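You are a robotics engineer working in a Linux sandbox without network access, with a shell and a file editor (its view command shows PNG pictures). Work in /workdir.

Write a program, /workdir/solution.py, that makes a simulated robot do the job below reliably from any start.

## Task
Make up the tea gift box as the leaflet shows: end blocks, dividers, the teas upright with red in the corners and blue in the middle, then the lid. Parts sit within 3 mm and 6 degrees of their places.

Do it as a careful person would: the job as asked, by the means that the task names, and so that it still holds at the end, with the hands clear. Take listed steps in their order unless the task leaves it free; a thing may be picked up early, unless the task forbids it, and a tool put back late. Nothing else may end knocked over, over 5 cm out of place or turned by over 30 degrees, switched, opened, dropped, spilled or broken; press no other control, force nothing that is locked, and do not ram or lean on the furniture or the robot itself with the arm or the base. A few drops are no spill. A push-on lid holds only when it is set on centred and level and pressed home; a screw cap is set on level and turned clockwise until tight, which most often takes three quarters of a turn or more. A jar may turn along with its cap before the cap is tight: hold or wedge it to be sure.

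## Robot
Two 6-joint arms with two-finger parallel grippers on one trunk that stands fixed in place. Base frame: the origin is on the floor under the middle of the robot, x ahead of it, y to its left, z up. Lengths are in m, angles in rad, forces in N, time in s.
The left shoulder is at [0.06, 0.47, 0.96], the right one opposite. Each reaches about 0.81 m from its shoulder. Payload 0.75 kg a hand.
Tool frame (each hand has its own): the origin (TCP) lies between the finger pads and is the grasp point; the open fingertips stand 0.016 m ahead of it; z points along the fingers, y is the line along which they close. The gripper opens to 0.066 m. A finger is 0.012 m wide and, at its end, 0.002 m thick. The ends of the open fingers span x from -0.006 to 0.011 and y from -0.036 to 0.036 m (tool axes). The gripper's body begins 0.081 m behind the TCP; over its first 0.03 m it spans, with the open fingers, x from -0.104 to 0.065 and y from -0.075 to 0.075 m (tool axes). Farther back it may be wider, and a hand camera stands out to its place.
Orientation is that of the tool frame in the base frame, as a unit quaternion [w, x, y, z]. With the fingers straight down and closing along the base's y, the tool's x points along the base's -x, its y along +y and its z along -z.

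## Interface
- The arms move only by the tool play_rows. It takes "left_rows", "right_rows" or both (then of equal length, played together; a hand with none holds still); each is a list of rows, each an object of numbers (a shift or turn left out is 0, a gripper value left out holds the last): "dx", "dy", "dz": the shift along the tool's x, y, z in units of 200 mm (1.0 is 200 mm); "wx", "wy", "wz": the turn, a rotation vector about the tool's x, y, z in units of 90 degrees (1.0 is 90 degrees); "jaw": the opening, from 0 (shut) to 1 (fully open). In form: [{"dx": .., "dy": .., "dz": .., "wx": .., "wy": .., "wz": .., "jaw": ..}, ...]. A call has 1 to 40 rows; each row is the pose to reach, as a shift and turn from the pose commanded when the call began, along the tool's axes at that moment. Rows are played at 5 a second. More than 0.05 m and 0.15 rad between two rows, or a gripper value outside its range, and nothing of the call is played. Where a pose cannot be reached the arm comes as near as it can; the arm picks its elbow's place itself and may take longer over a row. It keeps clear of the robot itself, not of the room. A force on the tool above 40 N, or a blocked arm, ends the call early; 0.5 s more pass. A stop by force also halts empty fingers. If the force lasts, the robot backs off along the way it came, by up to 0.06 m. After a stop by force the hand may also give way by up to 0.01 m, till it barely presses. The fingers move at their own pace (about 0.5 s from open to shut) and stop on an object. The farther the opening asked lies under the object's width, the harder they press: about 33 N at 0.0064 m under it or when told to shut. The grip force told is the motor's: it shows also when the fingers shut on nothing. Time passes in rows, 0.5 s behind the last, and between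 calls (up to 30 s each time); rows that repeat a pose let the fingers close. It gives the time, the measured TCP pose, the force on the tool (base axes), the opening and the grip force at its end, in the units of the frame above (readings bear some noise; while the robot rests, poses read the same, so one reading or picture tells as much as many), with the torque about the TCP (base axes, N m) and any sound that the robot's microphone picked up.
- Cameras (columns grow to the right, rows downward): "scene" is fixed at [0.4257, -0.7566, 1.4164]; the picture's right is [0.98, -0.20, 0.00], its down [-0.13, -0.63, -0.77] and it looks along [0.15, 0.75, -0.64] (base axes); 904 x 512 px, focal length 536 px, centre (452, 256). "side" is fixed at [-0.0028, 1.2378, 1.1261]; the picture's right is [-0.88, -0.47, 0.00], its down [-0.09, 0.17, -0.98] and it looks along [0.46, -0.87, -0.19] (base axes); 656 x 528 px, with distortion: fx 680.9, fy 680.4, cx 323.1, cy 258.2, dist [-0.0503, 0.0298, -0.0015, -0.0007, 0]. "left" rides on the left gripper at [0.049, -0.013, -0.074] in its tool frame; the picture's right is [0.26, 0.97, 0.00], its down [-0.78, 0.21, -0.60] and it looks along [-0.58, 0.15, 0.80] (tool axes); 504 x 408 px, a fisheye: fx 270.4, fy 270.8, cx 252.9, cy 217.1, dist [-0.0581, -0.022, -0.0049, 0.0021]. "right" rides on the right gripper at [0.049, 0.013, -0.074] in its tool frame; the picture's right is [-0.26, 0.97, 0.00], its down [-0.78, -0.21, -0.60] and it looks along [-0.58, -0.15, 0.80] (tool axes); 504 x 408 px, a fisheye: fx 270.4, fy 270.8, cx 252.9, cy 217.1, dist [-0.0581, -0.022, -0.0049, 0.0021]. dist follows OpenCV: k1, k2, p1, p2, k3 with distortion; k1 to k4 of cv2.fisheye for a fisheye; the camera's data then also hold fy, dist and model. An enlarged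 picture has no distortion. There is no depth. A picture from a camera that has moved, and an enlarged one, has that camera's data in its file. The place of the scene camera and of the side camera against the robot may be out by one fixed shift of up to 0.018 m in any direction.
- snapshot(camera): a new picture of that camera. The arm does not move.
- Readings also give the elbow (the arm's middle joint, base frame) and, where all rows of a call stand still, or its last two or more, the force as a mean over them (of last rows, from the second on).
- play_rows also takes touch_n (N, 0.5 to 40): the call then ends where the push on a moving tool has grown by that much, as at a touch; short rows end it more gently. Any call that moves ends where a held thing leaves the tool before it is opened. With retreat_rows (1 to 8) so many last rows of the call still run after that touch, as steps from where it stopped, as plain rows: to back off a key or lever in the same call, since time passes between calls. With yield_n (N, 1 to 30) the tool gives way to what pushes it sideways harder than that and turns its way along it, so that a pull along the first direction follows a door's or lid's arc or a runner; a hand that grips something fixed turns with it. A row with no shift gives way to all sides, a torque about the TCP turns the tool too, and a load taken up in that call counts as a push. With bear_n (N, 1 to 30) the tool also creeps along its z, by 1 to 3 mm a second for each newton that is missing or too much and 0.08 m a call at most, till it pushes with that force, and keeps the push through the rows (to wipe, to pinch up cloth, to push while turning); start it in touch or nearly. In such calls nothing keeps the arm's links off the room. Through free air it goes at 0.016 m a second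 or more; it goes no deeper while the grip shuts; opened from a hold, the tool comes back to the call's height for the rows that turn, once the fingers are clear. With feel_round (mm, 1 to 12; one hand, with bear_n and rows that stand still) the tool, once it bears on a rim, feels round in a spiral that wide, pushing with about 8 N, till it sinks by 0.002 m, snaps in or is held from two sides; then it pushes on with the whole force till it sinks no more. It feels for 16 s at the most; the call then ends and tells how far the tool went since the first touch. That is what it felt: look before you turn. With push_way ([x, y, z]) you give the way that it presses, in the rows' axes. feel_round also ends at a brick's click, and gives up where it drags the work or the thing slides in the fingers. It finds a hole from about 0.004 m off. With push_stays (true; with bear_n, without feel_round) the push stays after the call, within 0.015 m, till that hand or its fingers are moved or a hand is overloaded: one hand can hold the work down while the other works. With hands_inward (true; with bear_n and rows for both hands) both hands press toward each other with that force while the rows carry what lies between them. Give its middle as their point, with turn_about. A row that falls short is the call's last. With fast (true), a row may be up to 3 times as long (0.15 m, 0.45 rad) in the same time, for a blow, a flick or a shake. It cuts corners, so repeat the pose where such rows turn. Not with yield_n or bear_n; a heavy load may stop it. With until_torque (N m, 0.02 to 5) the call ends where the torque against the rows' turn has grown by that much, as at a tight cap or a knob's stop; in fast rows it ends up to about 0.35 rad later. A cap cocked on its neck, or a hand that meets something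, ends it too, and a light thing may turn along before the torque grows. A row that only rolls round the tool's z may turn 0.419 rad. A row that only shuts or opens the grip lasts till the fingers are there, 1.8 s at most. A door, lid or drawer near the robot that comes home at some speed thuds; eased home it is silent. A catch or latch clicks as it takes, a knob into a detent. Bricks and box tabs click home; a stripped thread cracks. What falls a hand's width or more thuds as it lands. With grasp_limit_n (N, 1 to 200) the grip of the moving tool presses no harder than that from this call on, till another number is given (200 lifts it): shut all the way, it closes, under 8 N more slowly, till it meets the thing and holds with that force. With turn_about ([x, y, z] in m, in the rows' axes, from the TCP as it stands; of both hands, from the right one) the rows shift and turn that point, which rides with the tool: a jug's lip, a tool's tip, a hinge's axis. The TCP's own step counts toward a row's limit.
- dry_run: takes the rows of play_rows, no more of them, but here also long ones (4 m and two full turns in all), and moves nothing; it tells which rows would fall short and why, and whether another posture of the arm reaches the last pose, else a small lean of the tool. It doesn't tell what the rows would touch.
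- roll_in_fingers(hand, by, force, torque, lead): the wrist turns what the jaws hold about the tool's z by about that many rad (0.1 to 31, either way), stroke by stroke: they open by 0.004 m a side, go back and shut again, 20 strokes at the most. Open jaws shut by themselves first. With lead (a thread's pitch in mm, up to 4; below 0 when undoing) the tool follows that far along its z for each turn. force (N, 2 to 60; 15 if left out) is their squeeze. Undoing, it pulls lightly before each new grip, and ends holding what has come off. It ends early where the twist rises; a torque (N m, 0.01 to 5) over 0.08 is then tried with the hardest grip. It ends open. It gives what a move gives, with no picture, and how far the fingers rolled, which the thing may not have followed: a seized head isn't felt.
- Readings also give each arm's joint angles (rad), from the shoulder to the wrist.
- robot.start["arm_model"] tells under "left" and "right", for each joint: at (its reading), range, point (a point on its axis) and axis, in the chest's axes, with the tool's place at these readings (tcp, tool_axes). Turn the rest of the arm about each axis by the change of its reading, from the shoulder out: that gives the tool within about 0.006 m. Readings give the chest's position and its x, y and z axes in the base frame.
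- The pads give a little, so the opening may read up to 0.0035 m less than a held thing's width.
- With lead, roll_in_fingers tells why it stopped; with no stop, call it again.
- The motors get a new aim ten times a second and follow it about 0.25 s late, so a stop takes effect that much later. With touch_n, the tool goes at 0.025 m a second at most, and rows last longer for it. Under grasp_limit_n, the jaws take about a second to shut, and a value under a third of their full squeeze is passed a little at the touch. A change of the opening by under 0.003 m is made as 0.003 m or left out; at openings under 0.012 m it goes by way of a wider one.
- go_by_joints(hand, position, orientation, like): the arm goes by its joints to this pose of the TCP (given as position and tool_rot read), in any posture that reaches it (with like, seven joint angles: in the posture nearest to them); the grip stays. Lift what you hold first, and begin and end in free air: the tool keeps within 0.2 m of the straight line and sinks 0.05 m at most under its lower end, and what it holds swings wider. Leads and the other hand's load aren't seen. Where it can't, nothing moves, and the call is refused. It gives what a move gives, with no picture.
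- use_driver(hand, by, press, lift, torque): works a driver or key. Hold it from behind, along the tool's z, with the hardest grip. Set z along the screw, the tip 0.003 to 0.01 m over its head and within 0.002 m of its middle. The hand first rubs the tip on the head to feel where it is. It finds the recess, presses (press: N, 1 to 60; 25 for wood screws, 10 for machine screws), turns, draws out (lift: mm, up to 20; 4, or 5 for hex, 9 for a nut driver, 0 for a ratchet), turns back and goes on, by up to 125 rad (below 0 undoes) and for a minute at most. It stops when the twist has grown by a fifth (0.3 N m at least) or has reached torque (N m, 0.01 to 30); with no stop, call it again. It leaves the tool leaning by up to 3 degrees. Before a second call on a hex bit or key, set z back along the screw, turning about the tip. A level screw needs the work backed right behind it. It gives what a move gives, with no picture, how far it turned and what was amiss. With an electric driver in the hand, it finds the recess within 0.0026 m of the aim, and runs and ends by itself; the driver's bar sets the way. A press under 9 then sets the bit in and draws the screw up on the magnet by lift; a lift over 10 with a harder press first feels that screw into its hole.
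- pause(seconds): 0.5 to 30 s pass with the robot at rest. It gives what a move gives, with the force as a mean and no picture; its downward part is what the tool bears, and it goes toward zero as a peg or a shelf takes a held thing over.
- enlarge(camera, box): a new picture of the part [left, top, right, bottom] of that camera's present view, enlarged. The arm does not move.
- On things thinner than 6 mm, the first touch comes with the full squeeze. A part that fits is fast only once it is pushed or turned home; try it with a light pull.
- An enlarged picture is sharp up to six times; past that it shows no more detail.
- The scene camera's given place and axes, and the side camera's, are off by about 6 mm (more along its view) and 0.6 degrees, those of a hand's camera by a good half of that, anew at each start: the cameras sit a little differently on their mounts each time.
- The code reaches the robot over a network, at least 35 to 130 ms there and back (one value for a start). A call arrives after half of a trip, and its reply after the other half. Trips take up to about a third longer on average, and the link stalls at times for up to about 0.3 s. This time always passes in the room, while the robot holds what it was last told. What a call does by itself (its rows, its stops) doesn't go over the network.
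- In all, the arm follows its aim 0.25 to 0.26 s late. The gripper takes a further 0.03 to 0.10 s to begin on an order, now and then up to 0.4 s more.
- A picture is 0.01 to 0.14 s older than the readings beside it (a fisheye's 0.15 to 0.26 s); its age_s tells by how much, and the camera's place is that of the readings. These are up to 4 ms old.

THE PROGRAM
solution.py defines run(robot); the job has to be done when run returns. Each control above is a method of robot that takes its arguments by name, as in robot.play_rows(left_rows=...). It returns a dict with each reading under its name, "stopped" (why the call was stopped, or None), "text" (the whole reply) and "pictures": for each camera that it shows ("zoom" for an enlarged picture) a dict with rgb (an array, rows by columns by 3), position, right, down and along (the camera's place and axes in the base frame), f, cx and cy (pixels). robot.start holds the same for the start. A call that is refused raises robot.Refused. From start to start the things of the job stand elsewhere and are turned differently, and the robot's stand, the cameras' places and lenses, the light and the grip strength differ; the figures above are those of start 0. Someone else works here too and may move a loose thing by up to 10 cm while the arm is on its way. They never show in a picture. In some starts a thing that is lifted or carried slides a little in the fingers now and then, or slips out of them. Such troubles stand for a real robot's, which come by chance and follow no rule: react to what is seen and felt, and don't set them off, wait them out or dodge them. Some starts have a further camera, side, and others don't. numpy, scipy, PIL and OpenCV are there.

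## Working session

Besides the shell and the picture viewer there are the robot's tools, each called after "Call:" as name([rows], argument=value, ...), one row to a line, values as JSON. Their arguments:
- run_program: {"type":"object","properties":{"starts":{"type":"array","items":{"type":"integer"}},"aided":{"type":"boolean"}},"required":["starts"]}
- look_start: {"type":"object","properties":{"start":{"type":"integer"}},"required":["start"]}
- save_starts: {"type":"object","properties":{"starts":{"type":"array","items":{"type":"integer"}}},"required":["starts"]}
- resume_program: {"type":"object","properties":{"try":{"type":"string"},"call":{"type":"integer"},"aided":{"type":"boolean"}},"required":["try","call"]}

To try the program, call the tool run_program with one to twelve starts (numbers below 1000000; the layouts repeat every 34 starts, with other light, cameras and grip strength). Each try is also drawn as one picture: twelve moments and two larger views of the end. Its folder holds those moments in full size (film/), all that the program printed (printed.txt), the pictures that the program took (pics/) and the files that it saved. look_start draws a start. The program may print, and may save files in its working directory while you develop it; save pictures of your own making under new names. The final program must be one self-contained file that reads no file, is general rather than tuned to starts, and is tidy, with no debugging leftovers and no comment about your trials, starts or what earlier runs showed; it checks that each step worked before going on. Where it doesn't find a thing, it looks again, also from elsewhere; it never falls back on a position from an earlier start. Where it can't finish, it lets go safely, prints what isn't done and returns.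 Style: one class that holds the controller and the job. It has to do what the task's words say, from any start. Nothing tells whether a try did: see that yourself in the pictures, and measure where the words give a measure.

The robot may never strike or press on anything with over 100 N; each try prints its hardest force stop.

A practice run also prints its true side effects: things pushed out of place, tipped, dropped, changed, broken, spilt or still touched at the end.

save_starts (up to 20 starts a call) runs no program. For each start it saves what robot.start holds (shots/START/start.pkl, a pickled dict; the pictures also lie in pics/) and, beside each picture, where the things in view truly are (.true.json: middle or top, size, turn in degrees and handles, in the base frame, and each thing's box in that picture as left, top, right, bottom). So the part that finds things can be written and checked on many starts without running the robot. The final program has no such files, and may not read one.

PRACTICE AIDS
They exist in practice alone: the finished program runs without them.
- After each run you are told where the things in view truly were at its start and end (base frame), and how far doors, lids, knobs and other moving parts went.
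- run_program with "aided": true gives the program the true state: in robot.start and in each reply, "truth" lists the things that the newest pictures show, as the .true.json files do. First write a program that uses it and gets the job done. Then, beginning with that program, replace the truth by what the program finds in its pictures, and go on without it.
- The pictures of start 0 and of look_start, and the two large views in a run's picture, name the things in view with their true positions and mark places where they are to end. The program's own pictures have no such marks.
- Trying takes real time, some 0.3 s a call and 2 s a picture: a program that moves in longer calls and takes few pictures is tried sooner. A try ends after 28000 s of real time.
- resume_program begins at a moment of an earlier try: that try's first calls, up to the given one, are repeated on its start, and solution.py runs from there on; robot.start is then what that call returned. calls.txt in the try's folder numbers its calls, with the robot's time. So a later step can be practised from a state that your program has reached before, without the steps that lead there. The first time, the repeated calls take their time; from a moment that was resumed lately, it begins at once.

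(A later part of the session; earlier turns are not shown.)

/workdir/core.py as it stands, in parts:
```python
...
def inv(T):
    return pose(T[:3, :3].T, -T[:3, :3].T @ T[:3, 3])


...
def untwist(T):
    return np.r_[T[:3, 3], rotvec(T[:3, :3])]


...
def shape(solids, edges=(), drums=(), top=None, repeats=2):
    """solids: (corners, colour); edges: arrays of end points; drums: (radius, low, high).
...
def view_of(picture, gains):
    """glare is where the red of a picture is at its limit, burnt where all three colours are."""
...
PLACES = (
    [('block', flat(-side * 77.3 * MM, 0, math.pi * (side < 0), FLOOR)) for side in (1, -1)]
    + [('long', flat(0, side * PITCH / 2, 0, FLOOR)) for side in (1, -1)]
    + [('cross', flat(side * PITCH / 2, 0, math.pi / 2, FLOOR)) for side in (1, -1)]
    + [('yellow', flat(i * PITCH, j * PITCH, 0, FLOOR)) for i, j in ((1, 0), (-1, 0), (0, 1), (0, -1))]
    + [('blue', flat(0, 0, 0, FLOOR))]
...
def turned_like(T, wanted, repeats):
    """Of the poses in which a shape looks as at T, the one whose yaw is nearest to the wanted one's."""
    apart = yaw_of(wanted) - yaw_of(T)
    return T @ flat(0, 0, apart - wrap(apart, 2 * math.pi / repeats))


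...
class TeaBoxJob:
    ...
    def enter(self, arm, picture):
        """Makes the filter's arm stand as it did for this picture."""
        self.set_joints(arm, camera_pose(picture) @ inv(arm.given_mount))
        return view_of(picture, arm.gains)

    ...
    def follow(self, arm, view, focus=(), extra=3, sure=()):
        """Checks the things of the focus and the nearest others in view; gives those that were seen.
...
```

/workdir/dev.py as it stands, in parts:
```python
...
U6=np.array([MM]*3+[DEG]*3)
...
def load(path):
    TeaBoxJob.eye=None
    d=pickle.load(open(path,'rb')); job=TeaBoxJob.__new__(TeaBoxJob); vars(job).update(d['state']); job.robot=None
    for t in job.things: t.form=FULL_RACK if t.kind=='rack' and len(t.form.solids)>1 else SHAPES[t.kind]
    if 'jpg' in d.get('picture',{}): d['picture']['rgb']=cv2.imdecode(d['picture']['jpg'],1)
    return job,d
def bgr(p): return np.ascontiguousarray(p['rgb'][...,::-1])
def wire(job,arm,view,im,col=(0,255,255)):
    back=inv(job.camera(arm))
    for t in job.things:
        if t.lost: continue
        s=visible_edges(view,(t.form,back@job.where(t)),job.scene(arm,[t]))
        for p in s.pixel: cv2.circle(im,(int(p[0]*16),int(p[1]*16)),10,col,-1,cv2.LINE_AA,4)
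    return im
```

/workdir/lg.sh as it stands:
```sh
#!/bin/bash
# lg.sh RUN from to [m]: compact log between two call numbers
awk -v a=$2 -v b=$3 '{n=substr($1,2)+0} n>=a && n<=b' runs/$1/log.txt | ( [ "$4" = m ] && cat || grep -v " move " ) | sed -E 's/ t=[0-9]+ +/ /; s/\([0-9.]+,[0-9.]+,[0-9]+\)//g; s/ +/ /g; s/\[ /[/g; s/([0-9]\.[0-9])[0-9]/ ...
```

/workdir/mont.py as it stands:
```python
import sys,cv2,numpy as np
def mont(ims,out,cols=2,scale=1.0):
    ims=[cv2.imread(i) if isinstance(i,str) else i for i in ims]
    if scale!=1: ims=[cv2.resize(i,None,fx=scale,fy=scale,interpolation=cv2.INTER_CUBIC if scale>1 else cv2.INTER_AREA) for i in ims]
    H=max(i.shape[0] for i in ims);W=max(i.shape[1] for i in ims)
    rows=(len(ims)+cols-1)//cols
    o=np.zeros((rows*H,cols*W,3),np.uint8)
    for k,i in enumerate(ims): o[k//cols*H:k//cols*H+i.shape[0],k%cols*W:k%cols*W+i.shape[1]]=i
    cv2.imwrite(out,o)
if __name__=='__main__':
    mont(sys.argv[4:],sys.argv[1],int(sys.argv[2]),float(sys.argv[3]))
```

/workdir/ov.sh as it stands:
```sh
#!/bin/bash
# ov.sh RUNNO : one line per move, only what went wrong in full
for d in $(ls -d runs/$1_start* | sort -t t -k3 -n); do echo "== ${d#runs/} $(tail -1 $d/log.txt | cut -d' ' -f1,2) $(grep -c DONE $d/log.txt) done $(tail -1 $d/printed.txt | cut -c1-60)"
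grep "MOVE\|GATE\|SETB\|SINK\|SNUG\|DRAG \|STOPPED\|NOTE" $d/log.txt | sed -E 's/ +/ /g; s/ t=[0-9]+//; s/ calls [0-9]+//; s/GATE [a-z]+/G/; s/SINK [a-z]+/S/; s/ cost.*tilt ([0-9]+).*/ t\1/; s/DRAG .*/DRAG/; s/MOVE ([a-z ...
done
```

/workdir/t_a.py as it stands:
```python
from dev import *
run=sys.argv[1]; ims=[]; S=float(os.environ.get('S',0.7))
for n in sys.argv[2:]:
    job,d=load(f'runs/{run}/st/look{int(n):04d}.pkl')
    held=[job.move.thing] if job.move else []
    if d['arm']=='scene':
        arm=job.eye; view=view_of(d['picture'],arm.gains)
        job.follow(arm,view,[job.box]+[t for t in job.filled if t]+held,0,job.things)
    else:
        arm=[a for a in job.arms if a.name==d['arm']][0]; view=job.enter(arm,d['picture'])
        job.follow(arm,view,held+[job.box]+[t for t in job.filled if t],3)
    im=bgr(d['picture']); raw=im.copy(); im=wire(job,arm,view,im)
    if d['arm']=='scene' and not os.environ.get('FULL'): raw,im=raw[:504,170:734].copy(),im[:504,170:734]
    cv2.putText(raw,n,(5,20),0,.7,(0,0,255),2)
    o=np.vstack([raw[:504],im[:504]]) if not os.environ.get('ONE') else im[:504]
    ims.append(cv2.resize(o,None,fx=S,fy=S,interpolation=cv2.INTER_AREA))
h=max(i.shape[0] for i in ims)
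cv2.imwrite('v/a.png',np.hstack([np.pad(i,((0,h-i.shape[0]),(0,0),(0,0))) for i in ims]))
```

View /workdir/v/a.png

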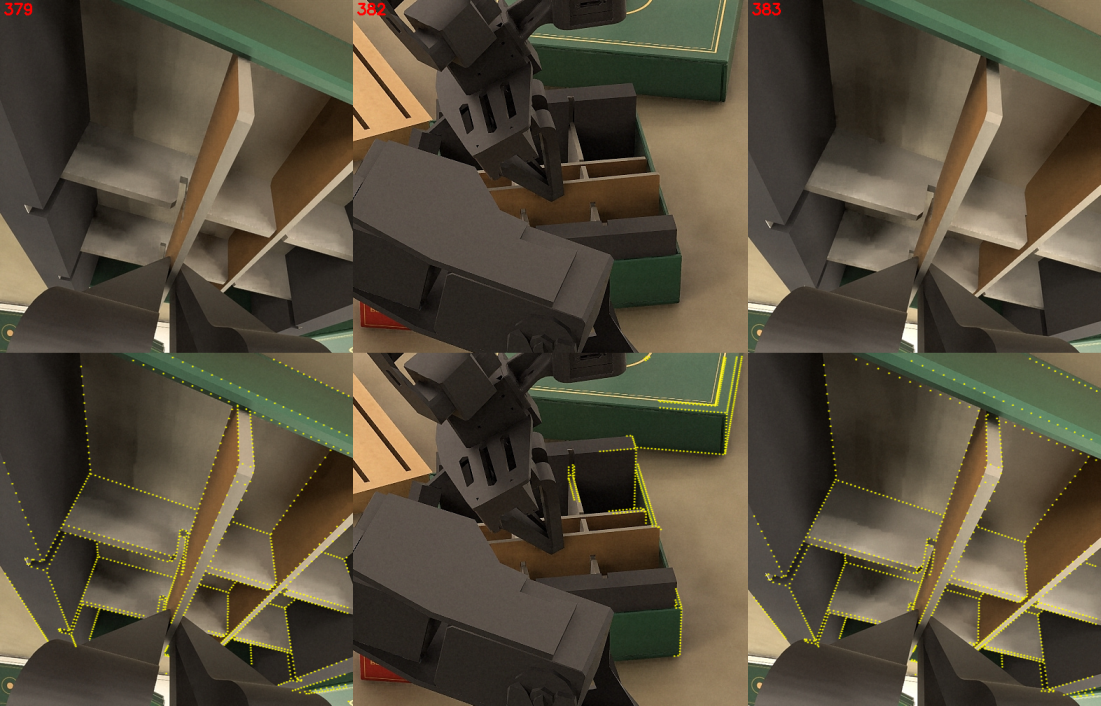

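```bash
cd /workdir; S=1.0 python t_a.py 033_start108 404 465; cat src/20_shapes* | sed -n 60,154p
```

```text
    outline = [(-x, y), (-x, -y), (x, -y)]
    for c in (-at, at):
        outline += [(x, c - groove), (x - depth, c - groove), (x - depth, c + groove), (x, c + groove)]
    solids = [(cuboid((-x, x - depth), (-y, y), (0, height)), DARK)]
    solids += [(cuboid((x - depth, x), ys, (0, height)), DARK)
               for ys in ((-y, -at - groove), (groove - at, at - groove), (at + groove, y))]
    return shape(solids, [extrude(outline + [(x, y)], 2, 0, height)[1]], repeats=1)


def divider_shape(x, slots_up, colour, y=1.6, height=36.0, at=23.5, slot=1.8, bevel=2.0):
    """It runs along x; two slots reach half way in from the top or from the bottom."""
    def place(points):
        return [(a, b if slots_up else height - b) for a, b in points]

    half, solids = height / 2, []
    outline = [(x - bevel, height), (x, height - bevel), (x, bevel), (x - bevel, 0),
               (bevel - x, 0), (-x, bevel), (-x, height - bevel), (bevel - x, height)]
    solids.append(place([(x, half), (x, bevel), (x - bevel, 0), (bevel - x, 0), (-x, bevel), (-x, half)]))
    for c in (-at, at):
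        outline += [(c - slot - bevel, height), (c - slot, height - bevel), (c - slot, half),
                    (c + slot, half), (c + slot, height - bevel), (c + slot + bevel, height)]
    for a, b in ((-x, -at - slot), (slot - at, at - slot), (at + slot, x)):
        solids.append(place([(a, half), (a, height - bevel), (a + bevel, height),
                             (b - bevel, height), (b, height - bevel), (b, half)]))
    solids = [(extrude(s, 1, -y, y)[0], colour) for s in solids]
    if not slots_up:
        solids.append((cuboid((bevel - x, x - bevel), (-y, y), (height, height + 0.05)), WHITE))
    return shape(solids, [extrude(place(outline), 1, -y, y)[1]])


def carton_shape(colour, half=20.5, height=53.0, inset=0.35):
    """Its edges are rounded, so they are seen a little inside its measures."""
    corners, edges = extrude(rectangle(half - inset, half - inset), 2, inset, height - inset)
    return shape([(corners, colour)], [edges], repeats=4)


def tube_shape(radius=20.5, height=52.5):
    return shape([(extrude(circle(radius), 2, 0, height)[0], YELLOW)], drums=[(radius, 0, height)], repeats=16)


def lid_shape(x=92.2, y=76.0, height=36.0, knob=12.0, top=58.0):
    """The gold border and ring that are printed on it are thin layers."""
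    corners, edges = extrude(rectangle(x, y), 2, 0, height)
    borders, radii = [rectangle(84.3, 68.2), rectangle(83.0, 66.9)], (30.5, 28.4)
    layers = [(extrude(outline, 2, height - 1, height + 0.02 * (k + 1))[0], (YELLOW, GREEN)[k % 2])
              for k, outline in enumerate(borders + [circle(radius) for radius in radii])]
    return shape([(corners, GREEN), (extrude(circle(knob, 16), 2, height, top)[0], WOOD)] + layers,
                 [edges] + [extrude(outline, 2, height, height)[1][:4] for outline in borders],
                 [(radius, height, height) for radius in radii], top=height)


def rack_shape(dividers=(), x=85.0, y=62.5, height=18.0):
    """dividers: (shape, offset from the rack's origin) of those that are to count as part of it."""
    corners, edges = extrude(rectangle(x, y), 2, 0, height)
    solids = [(corners, WOOD)] + [(c + at / MM, colour) for form, at in dividers for c, colour in form.solids]
    return shape(solids, [edges] + [(form.edges + at) / MM for form, at in dividers], repeats=1)


def leaflet_shape(y=213.0, height=266.0, back=154.0):
    """Its origin is in the middle of its front foot."""
    corners, _ = extrude([(0, 0), (back, height), (back + 3, height), (back + 3, 0)], 1, -y, y)
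    front = corners[[0, 1, 5, 4]]
    return shape([(corners, WHITE)], [np.stack([front, np.roll(front, 1, 0)], 1)], top=0.0, repeats=1)


def fingers_shape(opening, colour=HAND):
    """Both fingers, in the frame of the pinch. They are wedges that meet at their tips."""
    solids, edges = [], []
    for side in (-1, 1):
        def level(h, xs, outer):
            return [(x, side * (opening / MM / 2 + y), -h) for x in xs for y in (0.098 * h, outer)]

        tip, knee, waist = (level(h, (-5.1 - 0.357 * h, 5.1 + 0.194 * h), 1.25 + 0.452 * h) for h in (0, 46, 54))
        root = waist + level(66, (-28, 26), 31) + level(76, (-28, 27), 31) + level(97, (-20, 20), 31)
        solids += [(np.array(tip + waist), colour), (np.array(root), colour)]
        edges += list(zip(tip, knee)) + [(tip[0], tip[2]), (tip[2], tip[3])]
    return shape(solids, [np.array(edges)])


def hiding_shape(*spans):
    """A rough shape that only serves to tell what the robot hides."""
    return shape([(cuboid(*span), HAND) for span in spans])


GRIPPER = hiding_shape(((-24, 24), (-78, 78), (-78, -115)), ((-108, 72), (-32, 32), (-62, -125)),
                       ((-38, 38), (-42, 42), (-100, -225)))
LINK = hiding_shape(((-45, 45), (-45, 45), (-30, 330)))
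SHAPES = {'box': box_shape(), 'lid': lid_shape(), 'rack': rack_shape(), 'leaflet': leaflet_shape(),
          'block': block_shape(), 'long': divider_shape(74.0, True, WHITE),
          'cross': divider_shape(68.5, False, WOOD), 'red': carton_shape(RED), 'blue': carton_shape(BLUE),
          'yellow': tube_shape()}
RACK_PLACES = [(kind, np.array([0, (k - 1.5) * 32, 10]) * MM) for k, kind in enumerate(['long', 'cross'] * 2)]
FULL_RACK = rack_shape([(SHAPES[kind], at) for kind, at in RACK_PLACES])
```

View /workdir/v/a.png

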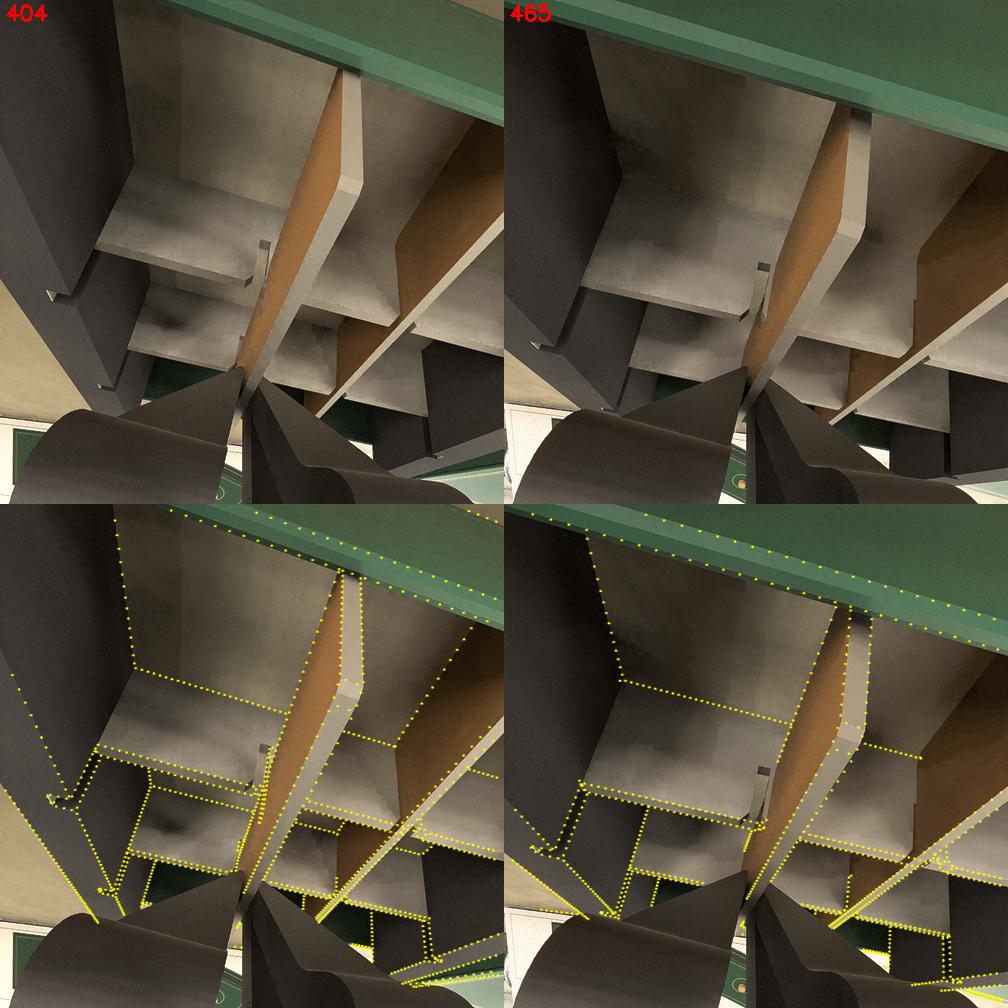

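```bash
cd /workdir; cat > t_big.py <<'E'
from dev import *
run,n=sys.argv[1],sys.argv[2]
job,d=load(f'runs/{run}/st/look{int(n):04d}.pkl')
held=[job.move.thing] if job.move else []
if d['arm']=='scene':
    arm=job.eye; view=view_of(d['picture'],arm.gains)
    job.follow(arm,view,[job.box]+[t for t in job.filled if t]+held,0,job.things)
else:
    arm=[a for a in job.arms if a.name==d['arm']][0]; view=job.enter(arm,d['picture'])
    job.follow(arm,view,held+[job.box]+[t for t in job.filled if t],3)
im=bgr(d['picture']); im=wire(job,arm,view,im)
b=[int(v) for v in sys.argv[3:7]] if len(sys.argv)>3 else [0,0,im.shape[1],im.shape[0]]
S=float(os.environ.get('S',1.6))
cv2.imwrite('v/a.png',cv2.resize(im[b[1]:b[3],b[0]:b[2]],None,fx=S,fy=S,interpolation=cv2.INTER_CUBIC))
for i,t in enumerate(job.filled):
    if t: print(t.kind, np.round(untwist(inv(turned_like(PLACES[i][1], t.pose, t.form.repeats)) @ t.pose) / U6, 1), np.round(np.sqrt(np.diag(job.cov[t.at,t.at]))/U6,2))
E
python t_big.py 033_start108 354; grep VIEW runs/033_start108/log.txt | cut -c1-330 | head -8
```

```text
block [-0.8  1.3  0.8  0.2 -0.2  0.1] [0.14 0.13 0.1  0.09 0.1  0.11]
block [ 1.9  0.1  0.9 -0.2 -0.1  0.2] [0.11 0.12 0.11 0.09 0.09 0.09]
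long [ 1.3 -0.3  0.6 -0.2  0.4 -0.2] [0.08 0.06 0.08 0.07 0.07 0.05]
long [ 1.3 -0.2  0.4 -0.3  0.2 -0.2] [0.09 0.11 0.09 0.16 0.12 0.11]
cross [-0.  -1.   0.6  0.6 -1.   0.3] [0.37 0.14 0.53 0.27 0.42 0.12]
#134 t=184 VIEW blo [-0.2 -0.2  1.3 -0.1 -0.  -0.2]
#177 t=222 VIEW blo [-0.2 -0.2  0.8  0.   0.  -0.3] | blo [-0.2  0.4  0.8 -0.1 -0.1 -0.2]
#244 t=312 VIEW blo [-0.5  0.1  0.9  0.2 -0.1 -0.4] | blo [ 0.6  0.9  1.4 -0.2 -1.   0.1] | lon [ 1.1  0.7  0.1 -0.1  0.7 -0.7]
#294 t=382 VIEW blo [-0.7  0.4  0.9  0.3 -0.2 -0.3] | blo [ 1.8 -0.2  1.5 -0.5 -1.1  0.2] | lon [ 1.3 -0.1  1.  -0.3  0.6 -0.2] | lon [ 1.2  0.2  0.5  0.2  0.3 -0.1]
#354 t=445 VIEW blo [-0.8  1.2  0.8  0.2 -0.2  0.1] | blo [ 1.9  0.1  1.  -0.2 -0.   0.1] | lon [ 1.3 -0.3  0.7 -0.2  0.4 -0.2] | lon [ 1.3 -0.2  0.4 -0.3  0.2 -0.2] | cro [-0.1 -0.9  0.6  0.6 -1.   0.3]
```

View /workdir/v/a.png

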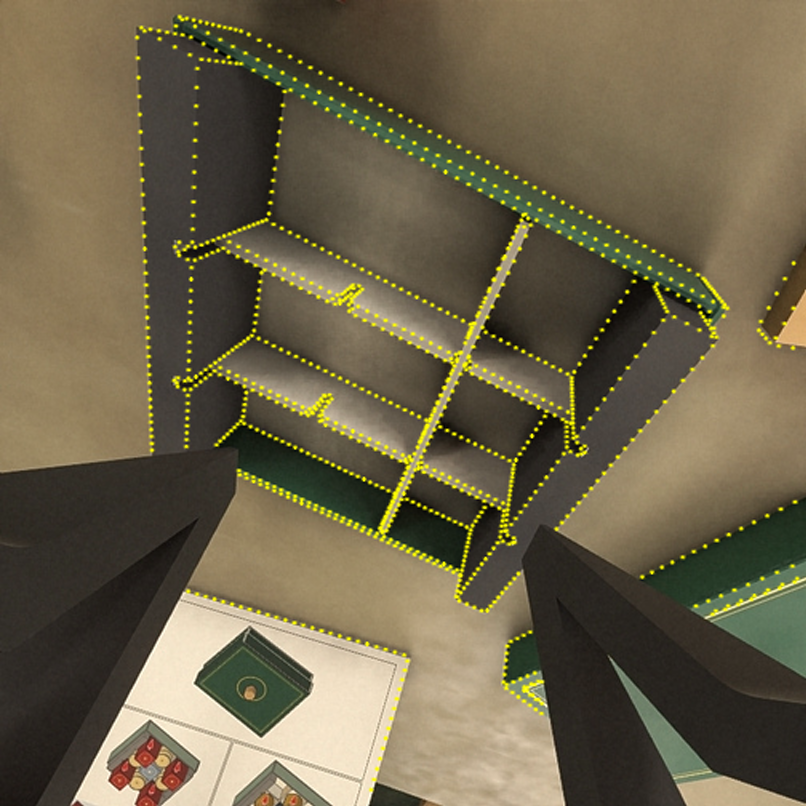

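```bash
cd /workdir; ./ov.sh 033 | awk '/start105/,/start106/' | cut -c1-240; cat src/50_move* src/55_plan*
```

```text
== 033_start105 #1261 t=1306 22 done The gift box is made up.
 stage-blo blo stage-blo blo lon
  #239 M lon l3 t14 | G 67 X | G 67 ok | G 54 ok | S 5 ok
 cro cro stage-yel stage-yel DRAG yel yel yel yel blu
  #710 M red r11 t7 | STOP | !SLIP | NOTE survey right 1 ['red'] | NOTE survey left 4 ['red'] | NOTE survey right 5 ['red']
  #759 M red r11 t7 | !red is not seen | NOTE survey right 1 ['red']
  #768 M red r11 t7 | !red is not seen | NOTE survey right 1 ['red']
  #777 M red r11 t7 | STOP | !SLIP | NOTE survey right 1 ['red']
 red red
  #887 M red r13 t21 | !red is not seen
  #892 M red r13 t21 | !red is not seen | NOTE survey right 1 ['red']
  #901 M red r14 t0 | !red is not seen | NOTE survey right 1 ['red']
  #910 M red r13 t21 | G 60 ok | G 40 ok | S 5 X | !red does not go in | NOTE again 1 | !a pose is beyond the right arm | NOTE again 2
 red
  #1031 M red r13 t21 | G 60 ok | G 40 ok | S 13 X | !red does not go in | NOTE again 1 | G 60 ok | G 40 X | G 40 X | G 40 X | G 40 X | G 40 X | G 40 X | !red does not go in | NOTE again 2
 red lid
== 033_start106 #913 t=883 16 done The gift box is made up.

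    # ------------------------------------------------------------ moving the arms

    def joints_for(self, arm, tools):
        """The joint readings at which the hand truly has these poses."""
        return arm_joints(inv(self.where(arm.base)) @ tools @ inv(arm.wrist.pose @ arm.hand.pose)) - arm.offsets

    def strain(self, arm, tools, weight=1.0):
        """What it costs the arm to hold the hand at these poses: it is least exact when stretched."""
        q = self.joints_for(arm, tools)
        awkward = (np.maximum(1.4 - q[..., 2], 0) / 0.5) ** 2 + (q[..., 3] / 0.9) ** 2 + (q[..., 5] / 2.7) ** 4
        return weight * awkward + UNREACHABLE * ((q < JOINT_LOW) | (q > JOINT_HIGH)).any(-1)

    def take_reply(self, reply):
        self.reply = reply
        for arm in self.arms:
            self.set_joints(arm, self.read_pose(arm))
            arm.opening = reply[arm.name + '_opening']

    def send(self, arm, aims, opening, **options):
        """Plays rows that lead through these commanded poses; False if the call was stopped."""
        poses = [arm.command]
        for aim in aims:
            last, (distance, angle) = poses[-1], gap(poses[-1], aim)
            count = int(max(distance / 0.046, angle / 0.14)) + 1
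            poses += [between(last, aim, (k + 1) / count) for k in range(count)]
        jaw = {} if opening is None else {'jaw': min(max(opening / JAW_SPAN, 0.0), 1.0)}
        for first in range(1, len(poses), 40):
            steps = [untwist(inv(arm.command) @ T) / np.repeat([0.2, math.pi / 2], 3) for T in poses[first:first + 40]]
            rows = [dict(zip(('dx', 'dy', 'dz', 'wx', 'wy', 'wz'), step.tolist()), **jaw) for step in steps]
            self.take_reply(self.robot.play_rows(**{arm.name + '_rows': rows}, **options))
            arm.command = poses[first + len(rows) - 1]
            if self.reply['stopped']:
                return False
        return True

    def send_joints(self, arm, aim):
        """Commands joint angles outright, which lands more exactly than rows; False if it was stopped."""
        goal = arm_pose(aim)[0]
        T = arm.shoulder @ goal
        x, y, z, w = Rotation.from_matrix(T[:3, :3]).as_quat().tolist()
        try:
            reply = self.robot.go_by_joints(hand=arm.name, position=T[:3, 3].tolist(), orientation=[w, x, y, z])
        except self.robot.Refused:
            return self.send(arm, [goal], None)
        arm.command = goal
        self.take_reply(reply)
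        return not reply['stopped']

    def anchor(self, arm):
        """Where the commanded pose is not known, as after a stop, the arm is told to stay where it is."""
        arm.command = arm_pose(arm.q)[0]
        self.send_joints(arm, np.maximum(arm.q - (usual_lag(arm.q) + arm.lag).mean(0), JOINT_LOW - JOINT_SLACK))

    def play(self, arm, path, learn=0.35, opening=None):
        """Moves through joint readings. Each joint is aimed past by what it lags on its way up or down.

        The lags are learnt from moves through free air.
        """
        if ((path < JOINT_LOW - JOINT_SLACK) | (path > JOINT_HIGH + JOINT_SLACK)).any():
            raise Setback(f'a pose is beyond the {arm.name} arm')
        stuck, aims, arm.parked = arm.q, [], False
        for q in path:
            moves = np.abs(q - stuck) > 2.5e-3
            arm.rising, stuck = np.where(moves, q > stuck, arm.rising), np.where(moves, q, stuck)
            aims.append(q - np.where(arm.rising, *(usual_lag(q) + arm.lag)))
        if len(aims) == 1 and opening is None:
            arrived = self.send_joints(arm, aims[0])
        else:
            arrived = self.send(arm, [arm_pose(q)[0] for q in aims], opening)
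        if not arrived:
            why = self.reply['stopped']
            self.anchor(arm)
            raise Setback(why)
        miss = np.clip(arm.q - path[-1], -0.012, 0.012) * np.where([arm.rising, ~arm.rising], 1, 0.2)
        arm.lag = np.clip(arm.lag + learn * miss, -0.014, 0.014)

    def line(self, arm, goal, step=25 * MM):
        """The joint readings on the straight way to a tool pose."""
        start = self.where(arm.hand)
        distance, angle = gap(start, goal)
        count = int(max(distance / step, angle / 0.12)) + 1
        return self.joints_for(arm, np.array([between(start, goal, (k + 1) / count) for k in range(count)]))

    def glide(self, arm, goal, step=25 * MM, learn=0.35):
        self.play(arm, self.line(arm, goal, step), learn)

    def lift(self, arm, height):
        """Lifts the hand as straight as its joints allow."""
        path = self.line(arm, lifted(self.where(arm.hand), height))
        self.play(arm, np.clip(path, JOINT_LOW - JOINT_SLACK, JOINT_HIGH + JOINT_SLACK))

    def home_in(self, arm, goal, points, axes, tolerance, tries=5):
        """Comes down to a tool pose, again and again, until these points of the tool are within tolerance.

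        Joints that always come the same way lag the same, so each try makes up for the last one's miss.
        """
        end = self.joints_for(arm, goal)
        run = self.joints_for(arm, lifted(goal, 9 * MM)) - end
        run = np.copysign(np.maximum(np.abs(run), 8e-3), run)
        for count in range(tries):
            off = (apply(self.where(arm.hand), points) - apply(goal, points)) @ axes
            if (np.abs(off) < tolerance * (1 + 0.12 * count)).all():
                return
            if count or off[:, 2].min() < 6 * MM:
                self.play(arm, (end + run)[None])
            self.play(arm, end[None], learn=0.6)

    def outer_points(self, arm):
        """Points around the hand and its load, in the tool's frame."""
        loads = [apply(thing.pose, corners_of(thing.form)) for thing in self.things if thing.parent is arm.hand]
        return np.vstack([hand_points(arm.opening)] + loads)

    def headroom(self, arm, points, q):
        """By how much these points of the hand pass over the parts, the robot's stand and the leaflet."""
        points = apply(self.where(arm.base) @ arm_pose(q + arm.offsets)[0] @ arm.wrist.pose, points)
        room = points[:, 2] - CLEAR - 45 * MM * (points[:, 0] < STAND_FRONT)
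        if not self.leaflet.lost:
            room = np.minimum(room, distance_to(self.leaflet.form, self.leaflet.pose, points) - 28 * MM)
        return room.min()

    def rise(self, arm):
        """Lifts the hand straight up until all of it and of its load is over the parts."""
        lowest = apply(self.where(arm.hand), self.outer_points(arm))[:, 2].min()
        if lowest < CLEAR - 8 * MM:
            self.lift(arm, CLEAR - lowest)

    def travel(self, arm, goal, opening=None):
        """Goes to a raised tool pose by the joints, lifting the shoulder wherever the way is not clear."""
        self.rise(arm)
        end, points = self.joints_for(arm, goal), self.outer_points(arm)
        least = min(0, *(self.headroom(arm, points, q) for q in (arm.q, end)))
        path = np.linspace(arm.q, end, int(np.abs(end - arm.q).max() / 0.1) + 3)[1:]
        for q in path[:-1]:
            while q[1] > JOINT_LOW[1] and self.headroom(arm, points, q) < least:
                q[1] -= 0.01
        path = np.vstack([np.clip(path, JOINT_LOW - JOINT_SLACK, JOINT_HIGH + JOINT_SLACK), end])
        self.play(arm, path, 0.2, opening)

    def park(self, arm):
        if not arm.parked:
            self.travel(arm, shift(0.3, 0.62 * arm.side, 0.27) @ pointing(0.5 * arm.side))
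            arm.parked = True

    def make_room(self, arm):
        for other in self.arms:
            if other is not arm:
                self.park(other)

    def free_arms(self):
        return [arm for arm in self.arms if self.move is None or arm is not self.move.arm]

    # ------------------------------------------------------------ planning
    # Costs come in arrays that end in the axes arm, symmetry of the part, grasp.

    def clearance(self, points, without):
        """The least distance from the known things of each set of points."""
        least = points[..., 2].min(-1)
        for thing in self.things:
            if not thing.lost and thing not in without:
                least = np.minimum(least, distance_to(thing.form, self.where(thing), points).min(-1))
        return least

    def crowding(self, tools, opening, without):
        room = self.clearance(carry_points(tools, hand_points(opening)), without)
        return UNREACHABLE * (room < 2.5 * MM) + (np.maximum(10 * MM - room, 0) / (5 * MM)) ** 2

    def drop_height(self, tools, thing):
        """How far over its place a part has to be let go so that the fingers touch nothing else."""
        heights = np.arange(0, 21, 4) * MM
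        points = carry_points(tools, hand_points(GRIPS[thing.kind].width + 6 * MM))
        room = np.array([self.clearance(points + (0, 0, height), [thing]) for height in heights])
        return np.where(room > 1.5 * MM, heights.reshape((-1,) + (1,) * (room.ndim - 1)), 1.0).min(0)

    @staticmethod
    def tools_at(kind, poses, grasps=None):
        grasps = GRIPS[kind].tools[GRIPS[kind].plain] if grasps is None else grasps
        return (poses[..., None, :, :] @ symmetries(SHAPES[kind]))[..., None, :, :] @ grasps

    def hold_costs(self, tools, weight=0.6, lift=CLEAR):
        return np.stack([np.maximum(self.strain(arm, tools, weight), self.strain(arm, lifted(tools, lift), weight))
                         for arm in self.arms], -3)

    def pick_costs(self, thing, plain=True, without=()):
        """After setbacks these are shaken up, so that the same grasp is not tried again and again."""
        grip = GRIPS[thing.kind]
        chosen = grip.plain | (not plain)
        tools = self.tools_at(thing.kind, self.where(thing), grip.tools[chosen])
        costs = self.hold_costs(tools) + self.crowding(tools, grip.opening, [thing, *without]) + grip.cost[chosen]
        return costs + self.rng.uniform(0, 1.5 * min(max(self.setbacks - 1, 0), 4), costs.shape)

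    def put_costs(self, kind, poses):
        """What it costs to put parts in at these poses; a block goes in at a slant."""
        costs = self.hold_costs(self.tools_at(kind, poses), GRIPS[kind].weight)
        if kind == 'block':
            slanted = [self.hold_costs(self.tools_at(kind, poses @ slant)) for slant in BLOCK_SLANTS]
            costs = np.maximum(costs, np.minimum(*slanted))
        return costs

    def place_costs(self, thing, index):
        seat = self.where(self.box) @ PLACES[index][1]
        drop = self.drop_height(self.tools_at(thing.kind, seat), thing) / (10 * MM if thing.kind in TEAS else 0.5 * MM)
        return self.put_costs(thing.kind, seat) + np.minimum(drop ** 2, UNREACHABLE)

    def spare(self, kind):
        return [thing for thing in self.of_kind(kind) if not thing.lost and thing not in self.filled]

    def free_poses(self, form, count, margin):
        """Random poses at which a shape stands on the part of the bench that is known to be there."""
        poses = np.array([flat(*self.rng.uniform(*self.bench), self.rng.uniform(-math.pi, math.pi))
                          for _ in range(count)])
        corners = carry_points(poses, corners_of(form))[..., :2]
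        return poses[((corners > self.bench[0] + margin) & (corners < self.bench[1] - margin)).all((1, 2))]

    def sweeps(self, sites):
        """The poses through which the box is dragged to each site."""
        start = self.box.pose
        return np.array([[between(start, site, t) for t in np.linspace(0, 1, 11)] for site in sites])

    def in_the_way(self, sweeps):
        """The other things on the bench, and for each whether it is in the way of each sweep."""
        things = [thing for thing in self.on_bench() if thing is not self.box]
        room = np.array([flat_distance(self.box.form, sweeps, apply(thing.pose, footprint(thing.form)))
                         for thing in things])
        return things, (room < np.minimum(room[..., :1] - 2 * MM, 13 * MM)).any(-1)

    def drag_costs(self, sweeps):
        """The cost of each sweep for each arm and pinch of the box's wall."""
        poses = np.concatenate([sweeps, lifted(sweeps[:, [0, -1]], 55 * MM)], 1)
        costs = self.hold_costs(poses[:, :, None] @ WALL_PINCHES, 0.4, 0.0).max(-2)
        return costs + self.crowding(self.box.pose @ WALL_PINCHES, WALL_OPENING, [self.box]) + WALL_COSTS

    def free_spots(self, thing, sweep=()):
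        """Poses on the bench at which a part is clear of the others and of the box's way."""
        spots = self.free_poses(thing.form, 700, 0.0)
        obstacles = [(other.form, other.pose) for other in self.on_bench() if other is not thing]
        for form, T in obstacles + [(self.box.form, T) for T in sweep]:
            spots = spots[flat_distance(thing.form, spots, apply(T, footprint(form))) > 24 * MM]
        return spots

    def stages(self, thing, sweep=()):
        """Free spots for a part, and what it costs to bring it there and to pick it up again."""
        spots, grip = self.free_spots(thing, sweep), GRIPS[thing.kind]
        picks, puts = self.pick_costs(thing, False), self.hold_costs(self.tools_at(thing.kind, spots, grip.held))
        way = np.linalg.norm(spots[:, :2, 3] - thing.pose[:2, 3], axis=1)[:, None, None]
        return Bag(spots=spots, picks=picks, puts=puts, there=picks.min(-2) + puts.min(-2) + way + EXTRA_MOVE,
                   again=puts.min(-2)[..., grip.plain] + grip.cost[grip.plain])

    def fetch_costs(self, thing):
        """What it costs to get a part into each plain grasp of each arm, by way of a spot if need be."""
        costs = self.pick_costs(thing).min(-2)
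        if thing.parent is None:
            stages = self.stages(thing)
            via = stages.there.min((1, 2), keepdims=True) + stages.again
            costs = np.minimum(costs, via.min(0, initial=UNREACHABLE))
        return np.minimum(costs, costs.min() + 20) if thing.parent is None else costs

    def site_costs(self, sites, places):
        """What it costs to fill these places with the box at each of some sites, and to get it away again."""
        total = self.hold_costs(sites[:, None, None] @ SIDE_PINCHES).min((1, 2, 3))
        for kind in dict.fromkeys(PLACES[index][0] for index in places):
            picks = np.array([self.fetch_costs(thing) for thing in self.spare(kind)])
            poses = sites[:, None] @ np.array([PLACES[index][1] for index in places if PLACES[index][0] == kind])
            puts = self.put_costs(kind, poses).min(-2)
            pairs = (puts[:, :, None] + picks).min((-2, -1))
            if kind in TEAS:
                total = total + (pairs.min(1).sum(1) + pairs.min(2).sum(1)) / 2
            else:
                both = [np.minimum(np.diagonal(order, 0, 1, 2), 3 * EXTRA_MOVE + order.min((1, 2))[:, None]).sum(1)
                        for order in (pairs, pairs[:, ::-1])]
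                total = total + np.minimum(*both)
        return total

    def choose_site(self, places, effort):
        """Where the box is best dragged for these places; None if that is not worth the effort."""
        sites = self.free_poses(self.box.form, 2500, 0.0)
        sweeps = self.sweeps(sites[np.abs(sites[:, 1, 3]) < 0.35])
        things, blocked = self.in_the_way(sweeps)
        costs = [self.stages(thing).there.min(initial=UNREACHABLE) if thing.kind in GRIPS else UNREACHABLE
                 for thing in things] @ blocked
        sweeps, costs = sweeps[costs < UNREACHABLE], costs[costs < UNREACHABLE]
        costs += [sum(np.multiply(gap(sweep[0], sweep[-1]), (4, 0.4))) for sweep in sweeps]
        costs += self.drag_costs(sweeps).min((1, 2)) + effort
        sites, costs = sweeps[costs < UNREACHABLE, -1], costs[costs < UNREACHABLE]
        best = np.argmin(np.r_[0, costs] + self.site_costs(np.concatenate([[self.box.pose], sites]), places))
        return sites[best - 1] if best else None

    def staging(self, thing, onward=0.0, sweep=()):
        """The best way to set a part down elsewhere, given what each arm and grasp cost from there on."""
        stages, grip, turns = self.stages(thing, sweep), GRIPS[thing.kind], symmetries(thing.form)
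        later = np.minimum(stages.again + onward, stages.again + 20 + np.min(onward)).min((1, 2), keepdims=True)
        total = stages.there + later
        for best in np.argsort(total, axis=None)[:80]:
            spot, side, grasp = np.unravel_index(best, total.shape)
            target = stages.spots[spot] @ turns[stages.puts[spot, side, :, grasp].argmin()]
            if self.crowding((target @ grip.held[grasp])[None], grip.opening, [thing])[0] < 1:
                return Bag(cost=total[spot, side, grasp], thing=thing, arm=self.arms[side], place=None, target=target,
                           turn=turns[stages.picks[side, :, grasp].argmin()], grasp=grip.tools[grasp],
                           held=grip.held[grasp])
        return Bag(cost=math.inf, thing=thing)

    def transfer(self, thing, index):
        """The best way to bring a part straight to a place in the box."""
        picks, puts = self.pick_costs(thing), self.place_costs(thing, index)
        total, grip, turns = picks.min(1) + puts.min(1), GRIPS[thing.kind], symmetries(thing.form)
        side, grasp = np.unravel_index(total.argmin(), total.shape)
        return Bag(cost=total.min(), thing=thing, arm=self.arms[side], place=index, onward=puts.min(1),
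                   turn=turns[picks[side, :, grasp].argmin()], grasp=grip.tools[grip.plain][grasp],
                   held=grip.held[grip.plain][grasp], target=PLACES[index][1] @ turns[puts[side, :, grasp].argmin()])

    def next_move(self, places):
        """The best next move toward filling one of the first kind of these places."""
        kind = PLACES[places[0]][0]
        moves = [self.transfer(thing, index) for thing in self.spare(kind) for index in places
                 if PLACES[index][0] == kind]
        best = min(moves, key=lambda move: move.cost)
        if best.cost > 2 * EXTRA_MOVE and best.thing.parent is None:
            onward = np.min([move.onward for move in moves], 0)
            best = min(best, self.staging(best.thing, onward), key=lambda move: move.cost)
        return best if best.cost < UNREACHABLE else self.clearing(best.thing)

    def clearing(self, thing):
        """The move that takes away the part which is most in the way of picking this one."""
        others = [other for other in self.on_bench() if other.kind in GRIPS and other is not thing]
        if not self.pick_costs(thing, False, others).min() < UNREACHABLE <= self.pick_costs(thing, False).min():
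            raise Setback(f'no way is found to move the {thing.kind}')
        other = min(others, key=lambda other: self.pick_costs(thing, False, [other]).min()
                    + 20 * gap(other.pose, self.where(thing))[0])
        return self.staging(other, sweep=[self.where(thing)])
```

```bash
cd /workdir; awk '{n=substr($1,2)+0} (n>=759 && n<=768) || (n>=887 && n<=892)' runs/033_start105/log.txt | grep -v " move " | cut -c1-200;  W=190 ./lg.sh 033_start105 910 990 | grep -v eye | head -40; ls runs/033_start105/st | grep -E "look0(76|89|93|94)" | tr '\n' ' '
```

```text
#759 t=828    look r box(0.85,0.8,3) blo(0.99,1.0,2) blo(0.90,0.6,7) lid(0.96,0.8,18) yel(1.00,1.0,1) blu(0.94,1.3,4) yel(0.96,1.0,5) yel(0.97,0.9,5) rac(0.72,1.0,5) 
#759 t=828    look r box(0.94,0.8,9) blo(0.96,1.0,5) blo(0.89,0.5,8) lid(0.92,0.8,8) yel(1.00,1.0,4) red(0.94,1.6,10) yel(0.99,1.0,5) blu(0.99,1.0,6) yel(0.96,0.8,5) yel(1.00,0.9,5) red(1.00,1.7,4) 
#759 t=828    look r lid(0.99,0.9,10) 
#759 t=828    look r red(0.94,1.5,10) 
#759 t=828    look r red(1.00,1.5,8) red(1.00,1.7,10) red(1.00,1.6,10) 
#759 t=828 MOVE red right place 11 cost 1.3 tilt 7 [ 0.47 -0.41]
#762 t=833    look r red?(0.60,1.3,7)** red(1.00,1.5,3) red(1.00,1.6,10) 
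#764 t=834    look r red!NO(0.55,1.3,7)** red(1.00,1.6,3) red(1.00,1.6,10) 
#764 t=834 SETBACK the red is not seen where it should be
#764 t=834 STEP 11
#764 t=834 NOTE survey right 1 ['red']
#768 t=841    look r red(0.97,1.4,4) red(1.00,1.7,10) red(1.00,1.6,10) 
#768 t=841 MOVE red right place 11 cost 1.3 tilt 7 [ 0.47 -0.41]
#887 t=949    eye E: box(0.95,0.9,9) blo(0.99,0.9,5) blo(0.90,0.7,6) yel(0.98,0.9,4) yel(0.98,1.0,4) yel(0.89,0.9,5) yel(0.98,0.9,5) blu(0.94,1.3,7) red(0.99,1.5,6) red(0.88,1.6,5) 
#887 t=949    look r box(0.73,0.8,2)** blo(0.94,0.5,8) blo(0.91,1.0,6) yel(0.99,1.0,4) yel(0.99,1.0,5) yel(0.92,0.9,5) yel(0.98,0.9,5) blu(1.00,1.3,7) red(0.99,1.4,5) red(0.89,1.6,4) lid(1.00,0.9,2) r
#887 t=949 VIEW blo [ 0.2 -1.   0.8  0.1  0.2 -0.1] | blo [-2.3 -0.1  1.3  0.1  2.8 -0.1] | lon [-0.8 -0.2  0.7  0.5  0.2  0.2] | lon [-0.7 -0.6  0.5  0.2  0.   0.3] | cro [0.4 0.  1.  1.6 0.1 0. ] | 
#887 t=949 DONE red [ 0.16 -0.95  0.58 -0.62  0.54  0.14]
#887 t=949 STEP 13
#887 t=949 MOVE red right place 13 cost 3.0 tilt 21 [ 0.48 -0.4 ]
#890 t=956    look r red?(0.60,1.3,8)** 
#892 t=957    look r red?(0.60,1.3,8)** 
#892 t=957 SETBACK the red is not seen where it should be
#892 t=957 STEP 13
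#892 t=957 MOVE red right place 13 cost 3.0 tilt 21 [ 0.48 -0.4 ]
#910 look r red 
#910 MOVE red right place 13 cost 3.5 tilt 21 [0.4 -0.4]
#913 look r red** lid 
#916 look r red** lid 
#918 jaws r 0 -> 40.0 8.2
#921 look r red** lid | H [-1.1 0.7 -0.5 0.4 4.8 -0.2] S [-401.7 -3.3 72.4 -0.8 -4.6 -29.6 ]
#925 look r box** red?** blo yel blu | H [2.1 0.3 -5.0 -1.0 4.9 1.8] S [5.1 0.8 67.9 -1.6 0.1 1.4]
#929 look r red** box blo yel | H [-3. -0.0 -8.0 -0.4 0.8 0.9] S [-10.3 -0.0 61.7 0.9 4.4 -0.8]
#937 look r red?** box blo yel blu | H [-2.7 0.0 -6.5 -1.3 3.2 0.3] S [0.5 -0.1 51.7 -0.3 -2.4 -0.6]
#937 GATE red 60 ok calls 12
#941 look r red** box blo yel | H [-3.5 -0.1 -7.1 -1.3 -0.3 0.2] S [-5. 0.3 46.7 0.1 3.3 0.0]
#954 look r red?** box** blo* yel blu | H [1.6 0.3 -8.8 -1.7 -0.2 2.3] S [-4.9 -1.3 29.4 -1.0 0.1 0.7]
#954 GATE red 40 ok calls 17
#958 look r red?** box?** yel!NO* blo?* blu?* yel!NO* lid rac | H [1.8 0.2 -7.9 -1.5 -2.2 2.2] S [-3.6 -2.8 18.5 0.0 2.0 -0.3]
#962 look r red?** box? yel blu!NO* yel* lid? rac | H [8.9 1.4 9.4 -0.1 -1.2 2.5] S [-3.8 -1.2 18.3 1.6 -1.0 0.5]
#962 SINK red 5 BLOCKED
#962 SETBACK the red does not go in
#964 STEP 13
#964 NOTE again 1
#969 look r box** red** blo yel | H [13.8 -0.9 8.5 4.5 22.5 1.5] S [15.7 7.3 84.5 4.4 -23.5 0.7]
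#969 SETBACK a pose is beyond the right arm
#971 STEP 13
#971 NOTE again 2
#974 look r red** red | H [13.4 -0.9 8.6 4.6 24.3 1.7] S [-423.3 61.3 77.3 -1.7 -1.7 -75.9]
#977 look r red** | H [13.4 -0.9 8.7 4.6 24.2 1.7] S [-421.2 64.7 6.0 0.4 0.0 -76.1]
#979 jaws r 62 -> 62.4 0.1
#982 look r red** red 
#982 DONE red [-481.3 468.0 -4. -0. -0. -163.7]
#982 STEP 13
#982 MOVE red right place 14 cost 2.0 tilt 7 [0.3 -0.3]
#986 look r red red?** 
#989 look r red red 
look0762.pkl look0764.pkl look0767.pkl look0890.pkl look0892.pkl look0895.pkl look0897.pkl look0936.pkl look0937.pkl look0940.pkl look0941.pkl 
```

```bash
cd /workdir; S=0.55 python t_a.py 033_start105 762 890 921 937
```

```text
(no output)
```

View /workdir/v/a.png

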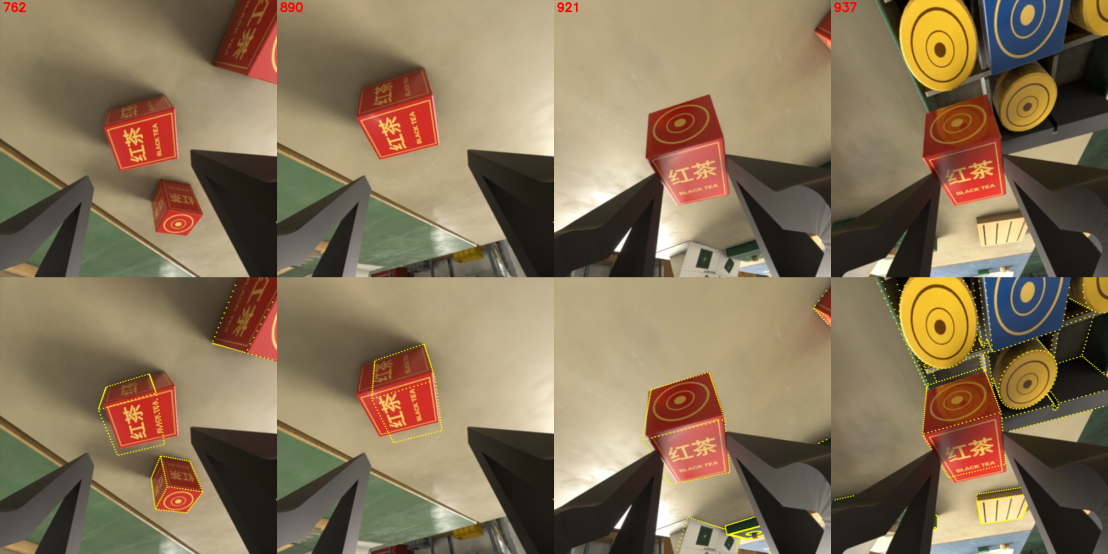

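```bash
cd /workdir; cat dev.py; cat > t_raw.py <<'E'
from dev import *
run=sys.argv[1]; ims=[]; S=float(os.environ.get('S',0.5))
for n in sys.argv[2:]:
    d=pickle.load(open(f'runs/{run}/st/look{int(n):04d}.pkl','rb'))
    im=bgr(d['picture'])[:504]
    if d['arm']=='scene': im=im[:,170:734].copy()
    cv2.putText(im,n,(5,30),0,1,(0,0,255),2)
    ims.append(cv2.resize(im,None,fx=S,fy=S,interpolation=cv2.INTER_AREA))
N=int(os.environ.get('N',4))
h=max(i.shape[0] for i in ims); w=max(i.shape[1] for i in ims)
ims=[np.pad(i,((0,h-i.shape[0]),(0,w-i.shape[1]),(0,0))) for i in ims]
while len(ims)%N and len(ims)>N: ims.append(ims[0]*0)
cv2.imwrite('v/a.png',np.vstack([np.hstack(ims[k:k+N]) for k in range(0,len(ims),N)]))
E
S=0.5 python t_raw.py 033_start104 688 692 701 721
```

```text
import os
os.environ['OMP_NUM_THREADS']='1'; os.environ['OPENBLAS_NUM_THREADS']='1'
import pickle,sys,time,json,glob,copy
_src=''.join(open(f).read() for f in sorted(glob.glob('/workdir/src/*.py')))
open('/workdir/core.py','w').write(_src)
exec(compile(_src,'/workdir/core.py','exec'))
cv2.setNumThreads(1)
from mont import mont
np.set_printoptions(precision=2,suppress=True,linewidth=200)
U6=np.array([MM]*3+[DEG]*3)
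def kind_of(i,t):
    n=t['name']
    return {'tea gift box':'box','grooved end block':'block','long divider':'long','cross divider':'cross','tea tube':'yellow'}.get(n) or ('blue' if i==11 else 'red')
def true_things(truth): return [(kind_of(i,t),flat(*t['centre'][:2],(t['yaw']+180*('block' in t['name']))*DEG,t['foot_top_z'][0]-.74)) for i,t in enumerate(truth)]
def draw(im,m,col=None,txt=None):
    for p,b in zip(m.samples.pixel,m.borne): cv2.circle(im,(int(p[0]*16),int(p[1]*16)),13,col or ((255,0,255) if b>.5 else (0,0,255)),-1,cv2.LINE_AA,4)
    if txt: p=m.samples.pixel.mean(0); cv2.putText(im,txt,(int(p[0])-25,int(p[1])),0,.42,(0,0,0),3); cv2.putText(im,txt,(int(p[0])-25,int(p[1])),0,.42,(255,255,0),1)
def load(path):
    TeaBoxJob.eye=None
    d=pickle.load(open(path,'rb')); job=TeaBoxJob.__new__(TeaBoxJob); vars(job).update(d['state']); job.robot=None
    for t in job.things: t.form=FULL_RACK if t.kind=='rack' and len(t.form.solids)>1 else SHAPES[t.kind]
    if 'jpg' in d.get('picture',{}): d['picture']['rgb']=cv2.imdecode(d['picture']['jpg'],1)
    return job,d
def bgr(p): return np.ascontiguousarray(p['rgb'][...,::-1])
def wire(job,arm,view,im,col=(0,255,255)):
    back=inv(job.camera(arm))
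    for t in job.things:
        if t.lost: continue
        s=visible_edges(view,(t.form,back@job.where(t)),job.scene(arm,[t]))
        for p in s.pixel: cv2.circle(im,(int(p[0]*16),int(p[1]*16)),10,col,-1,cv2.LINE_AA,4)
    return imTraceback (most recent call last):
  File "/workdir/t_raw.py", line 5, in <module>
    im=bgr(d['picture'])[:504]
       ~~~^^^^^^^^^^^^^^
  File "/workdir/dev.py", line 24, in bgr
    def bgr(p): return np.ascontiguousarray(p['rgb'][...,::-1])
                                            ~~~~~~~~^^^^^^^^^^
TypeError: 'NoneType' object is not subscriptable
```

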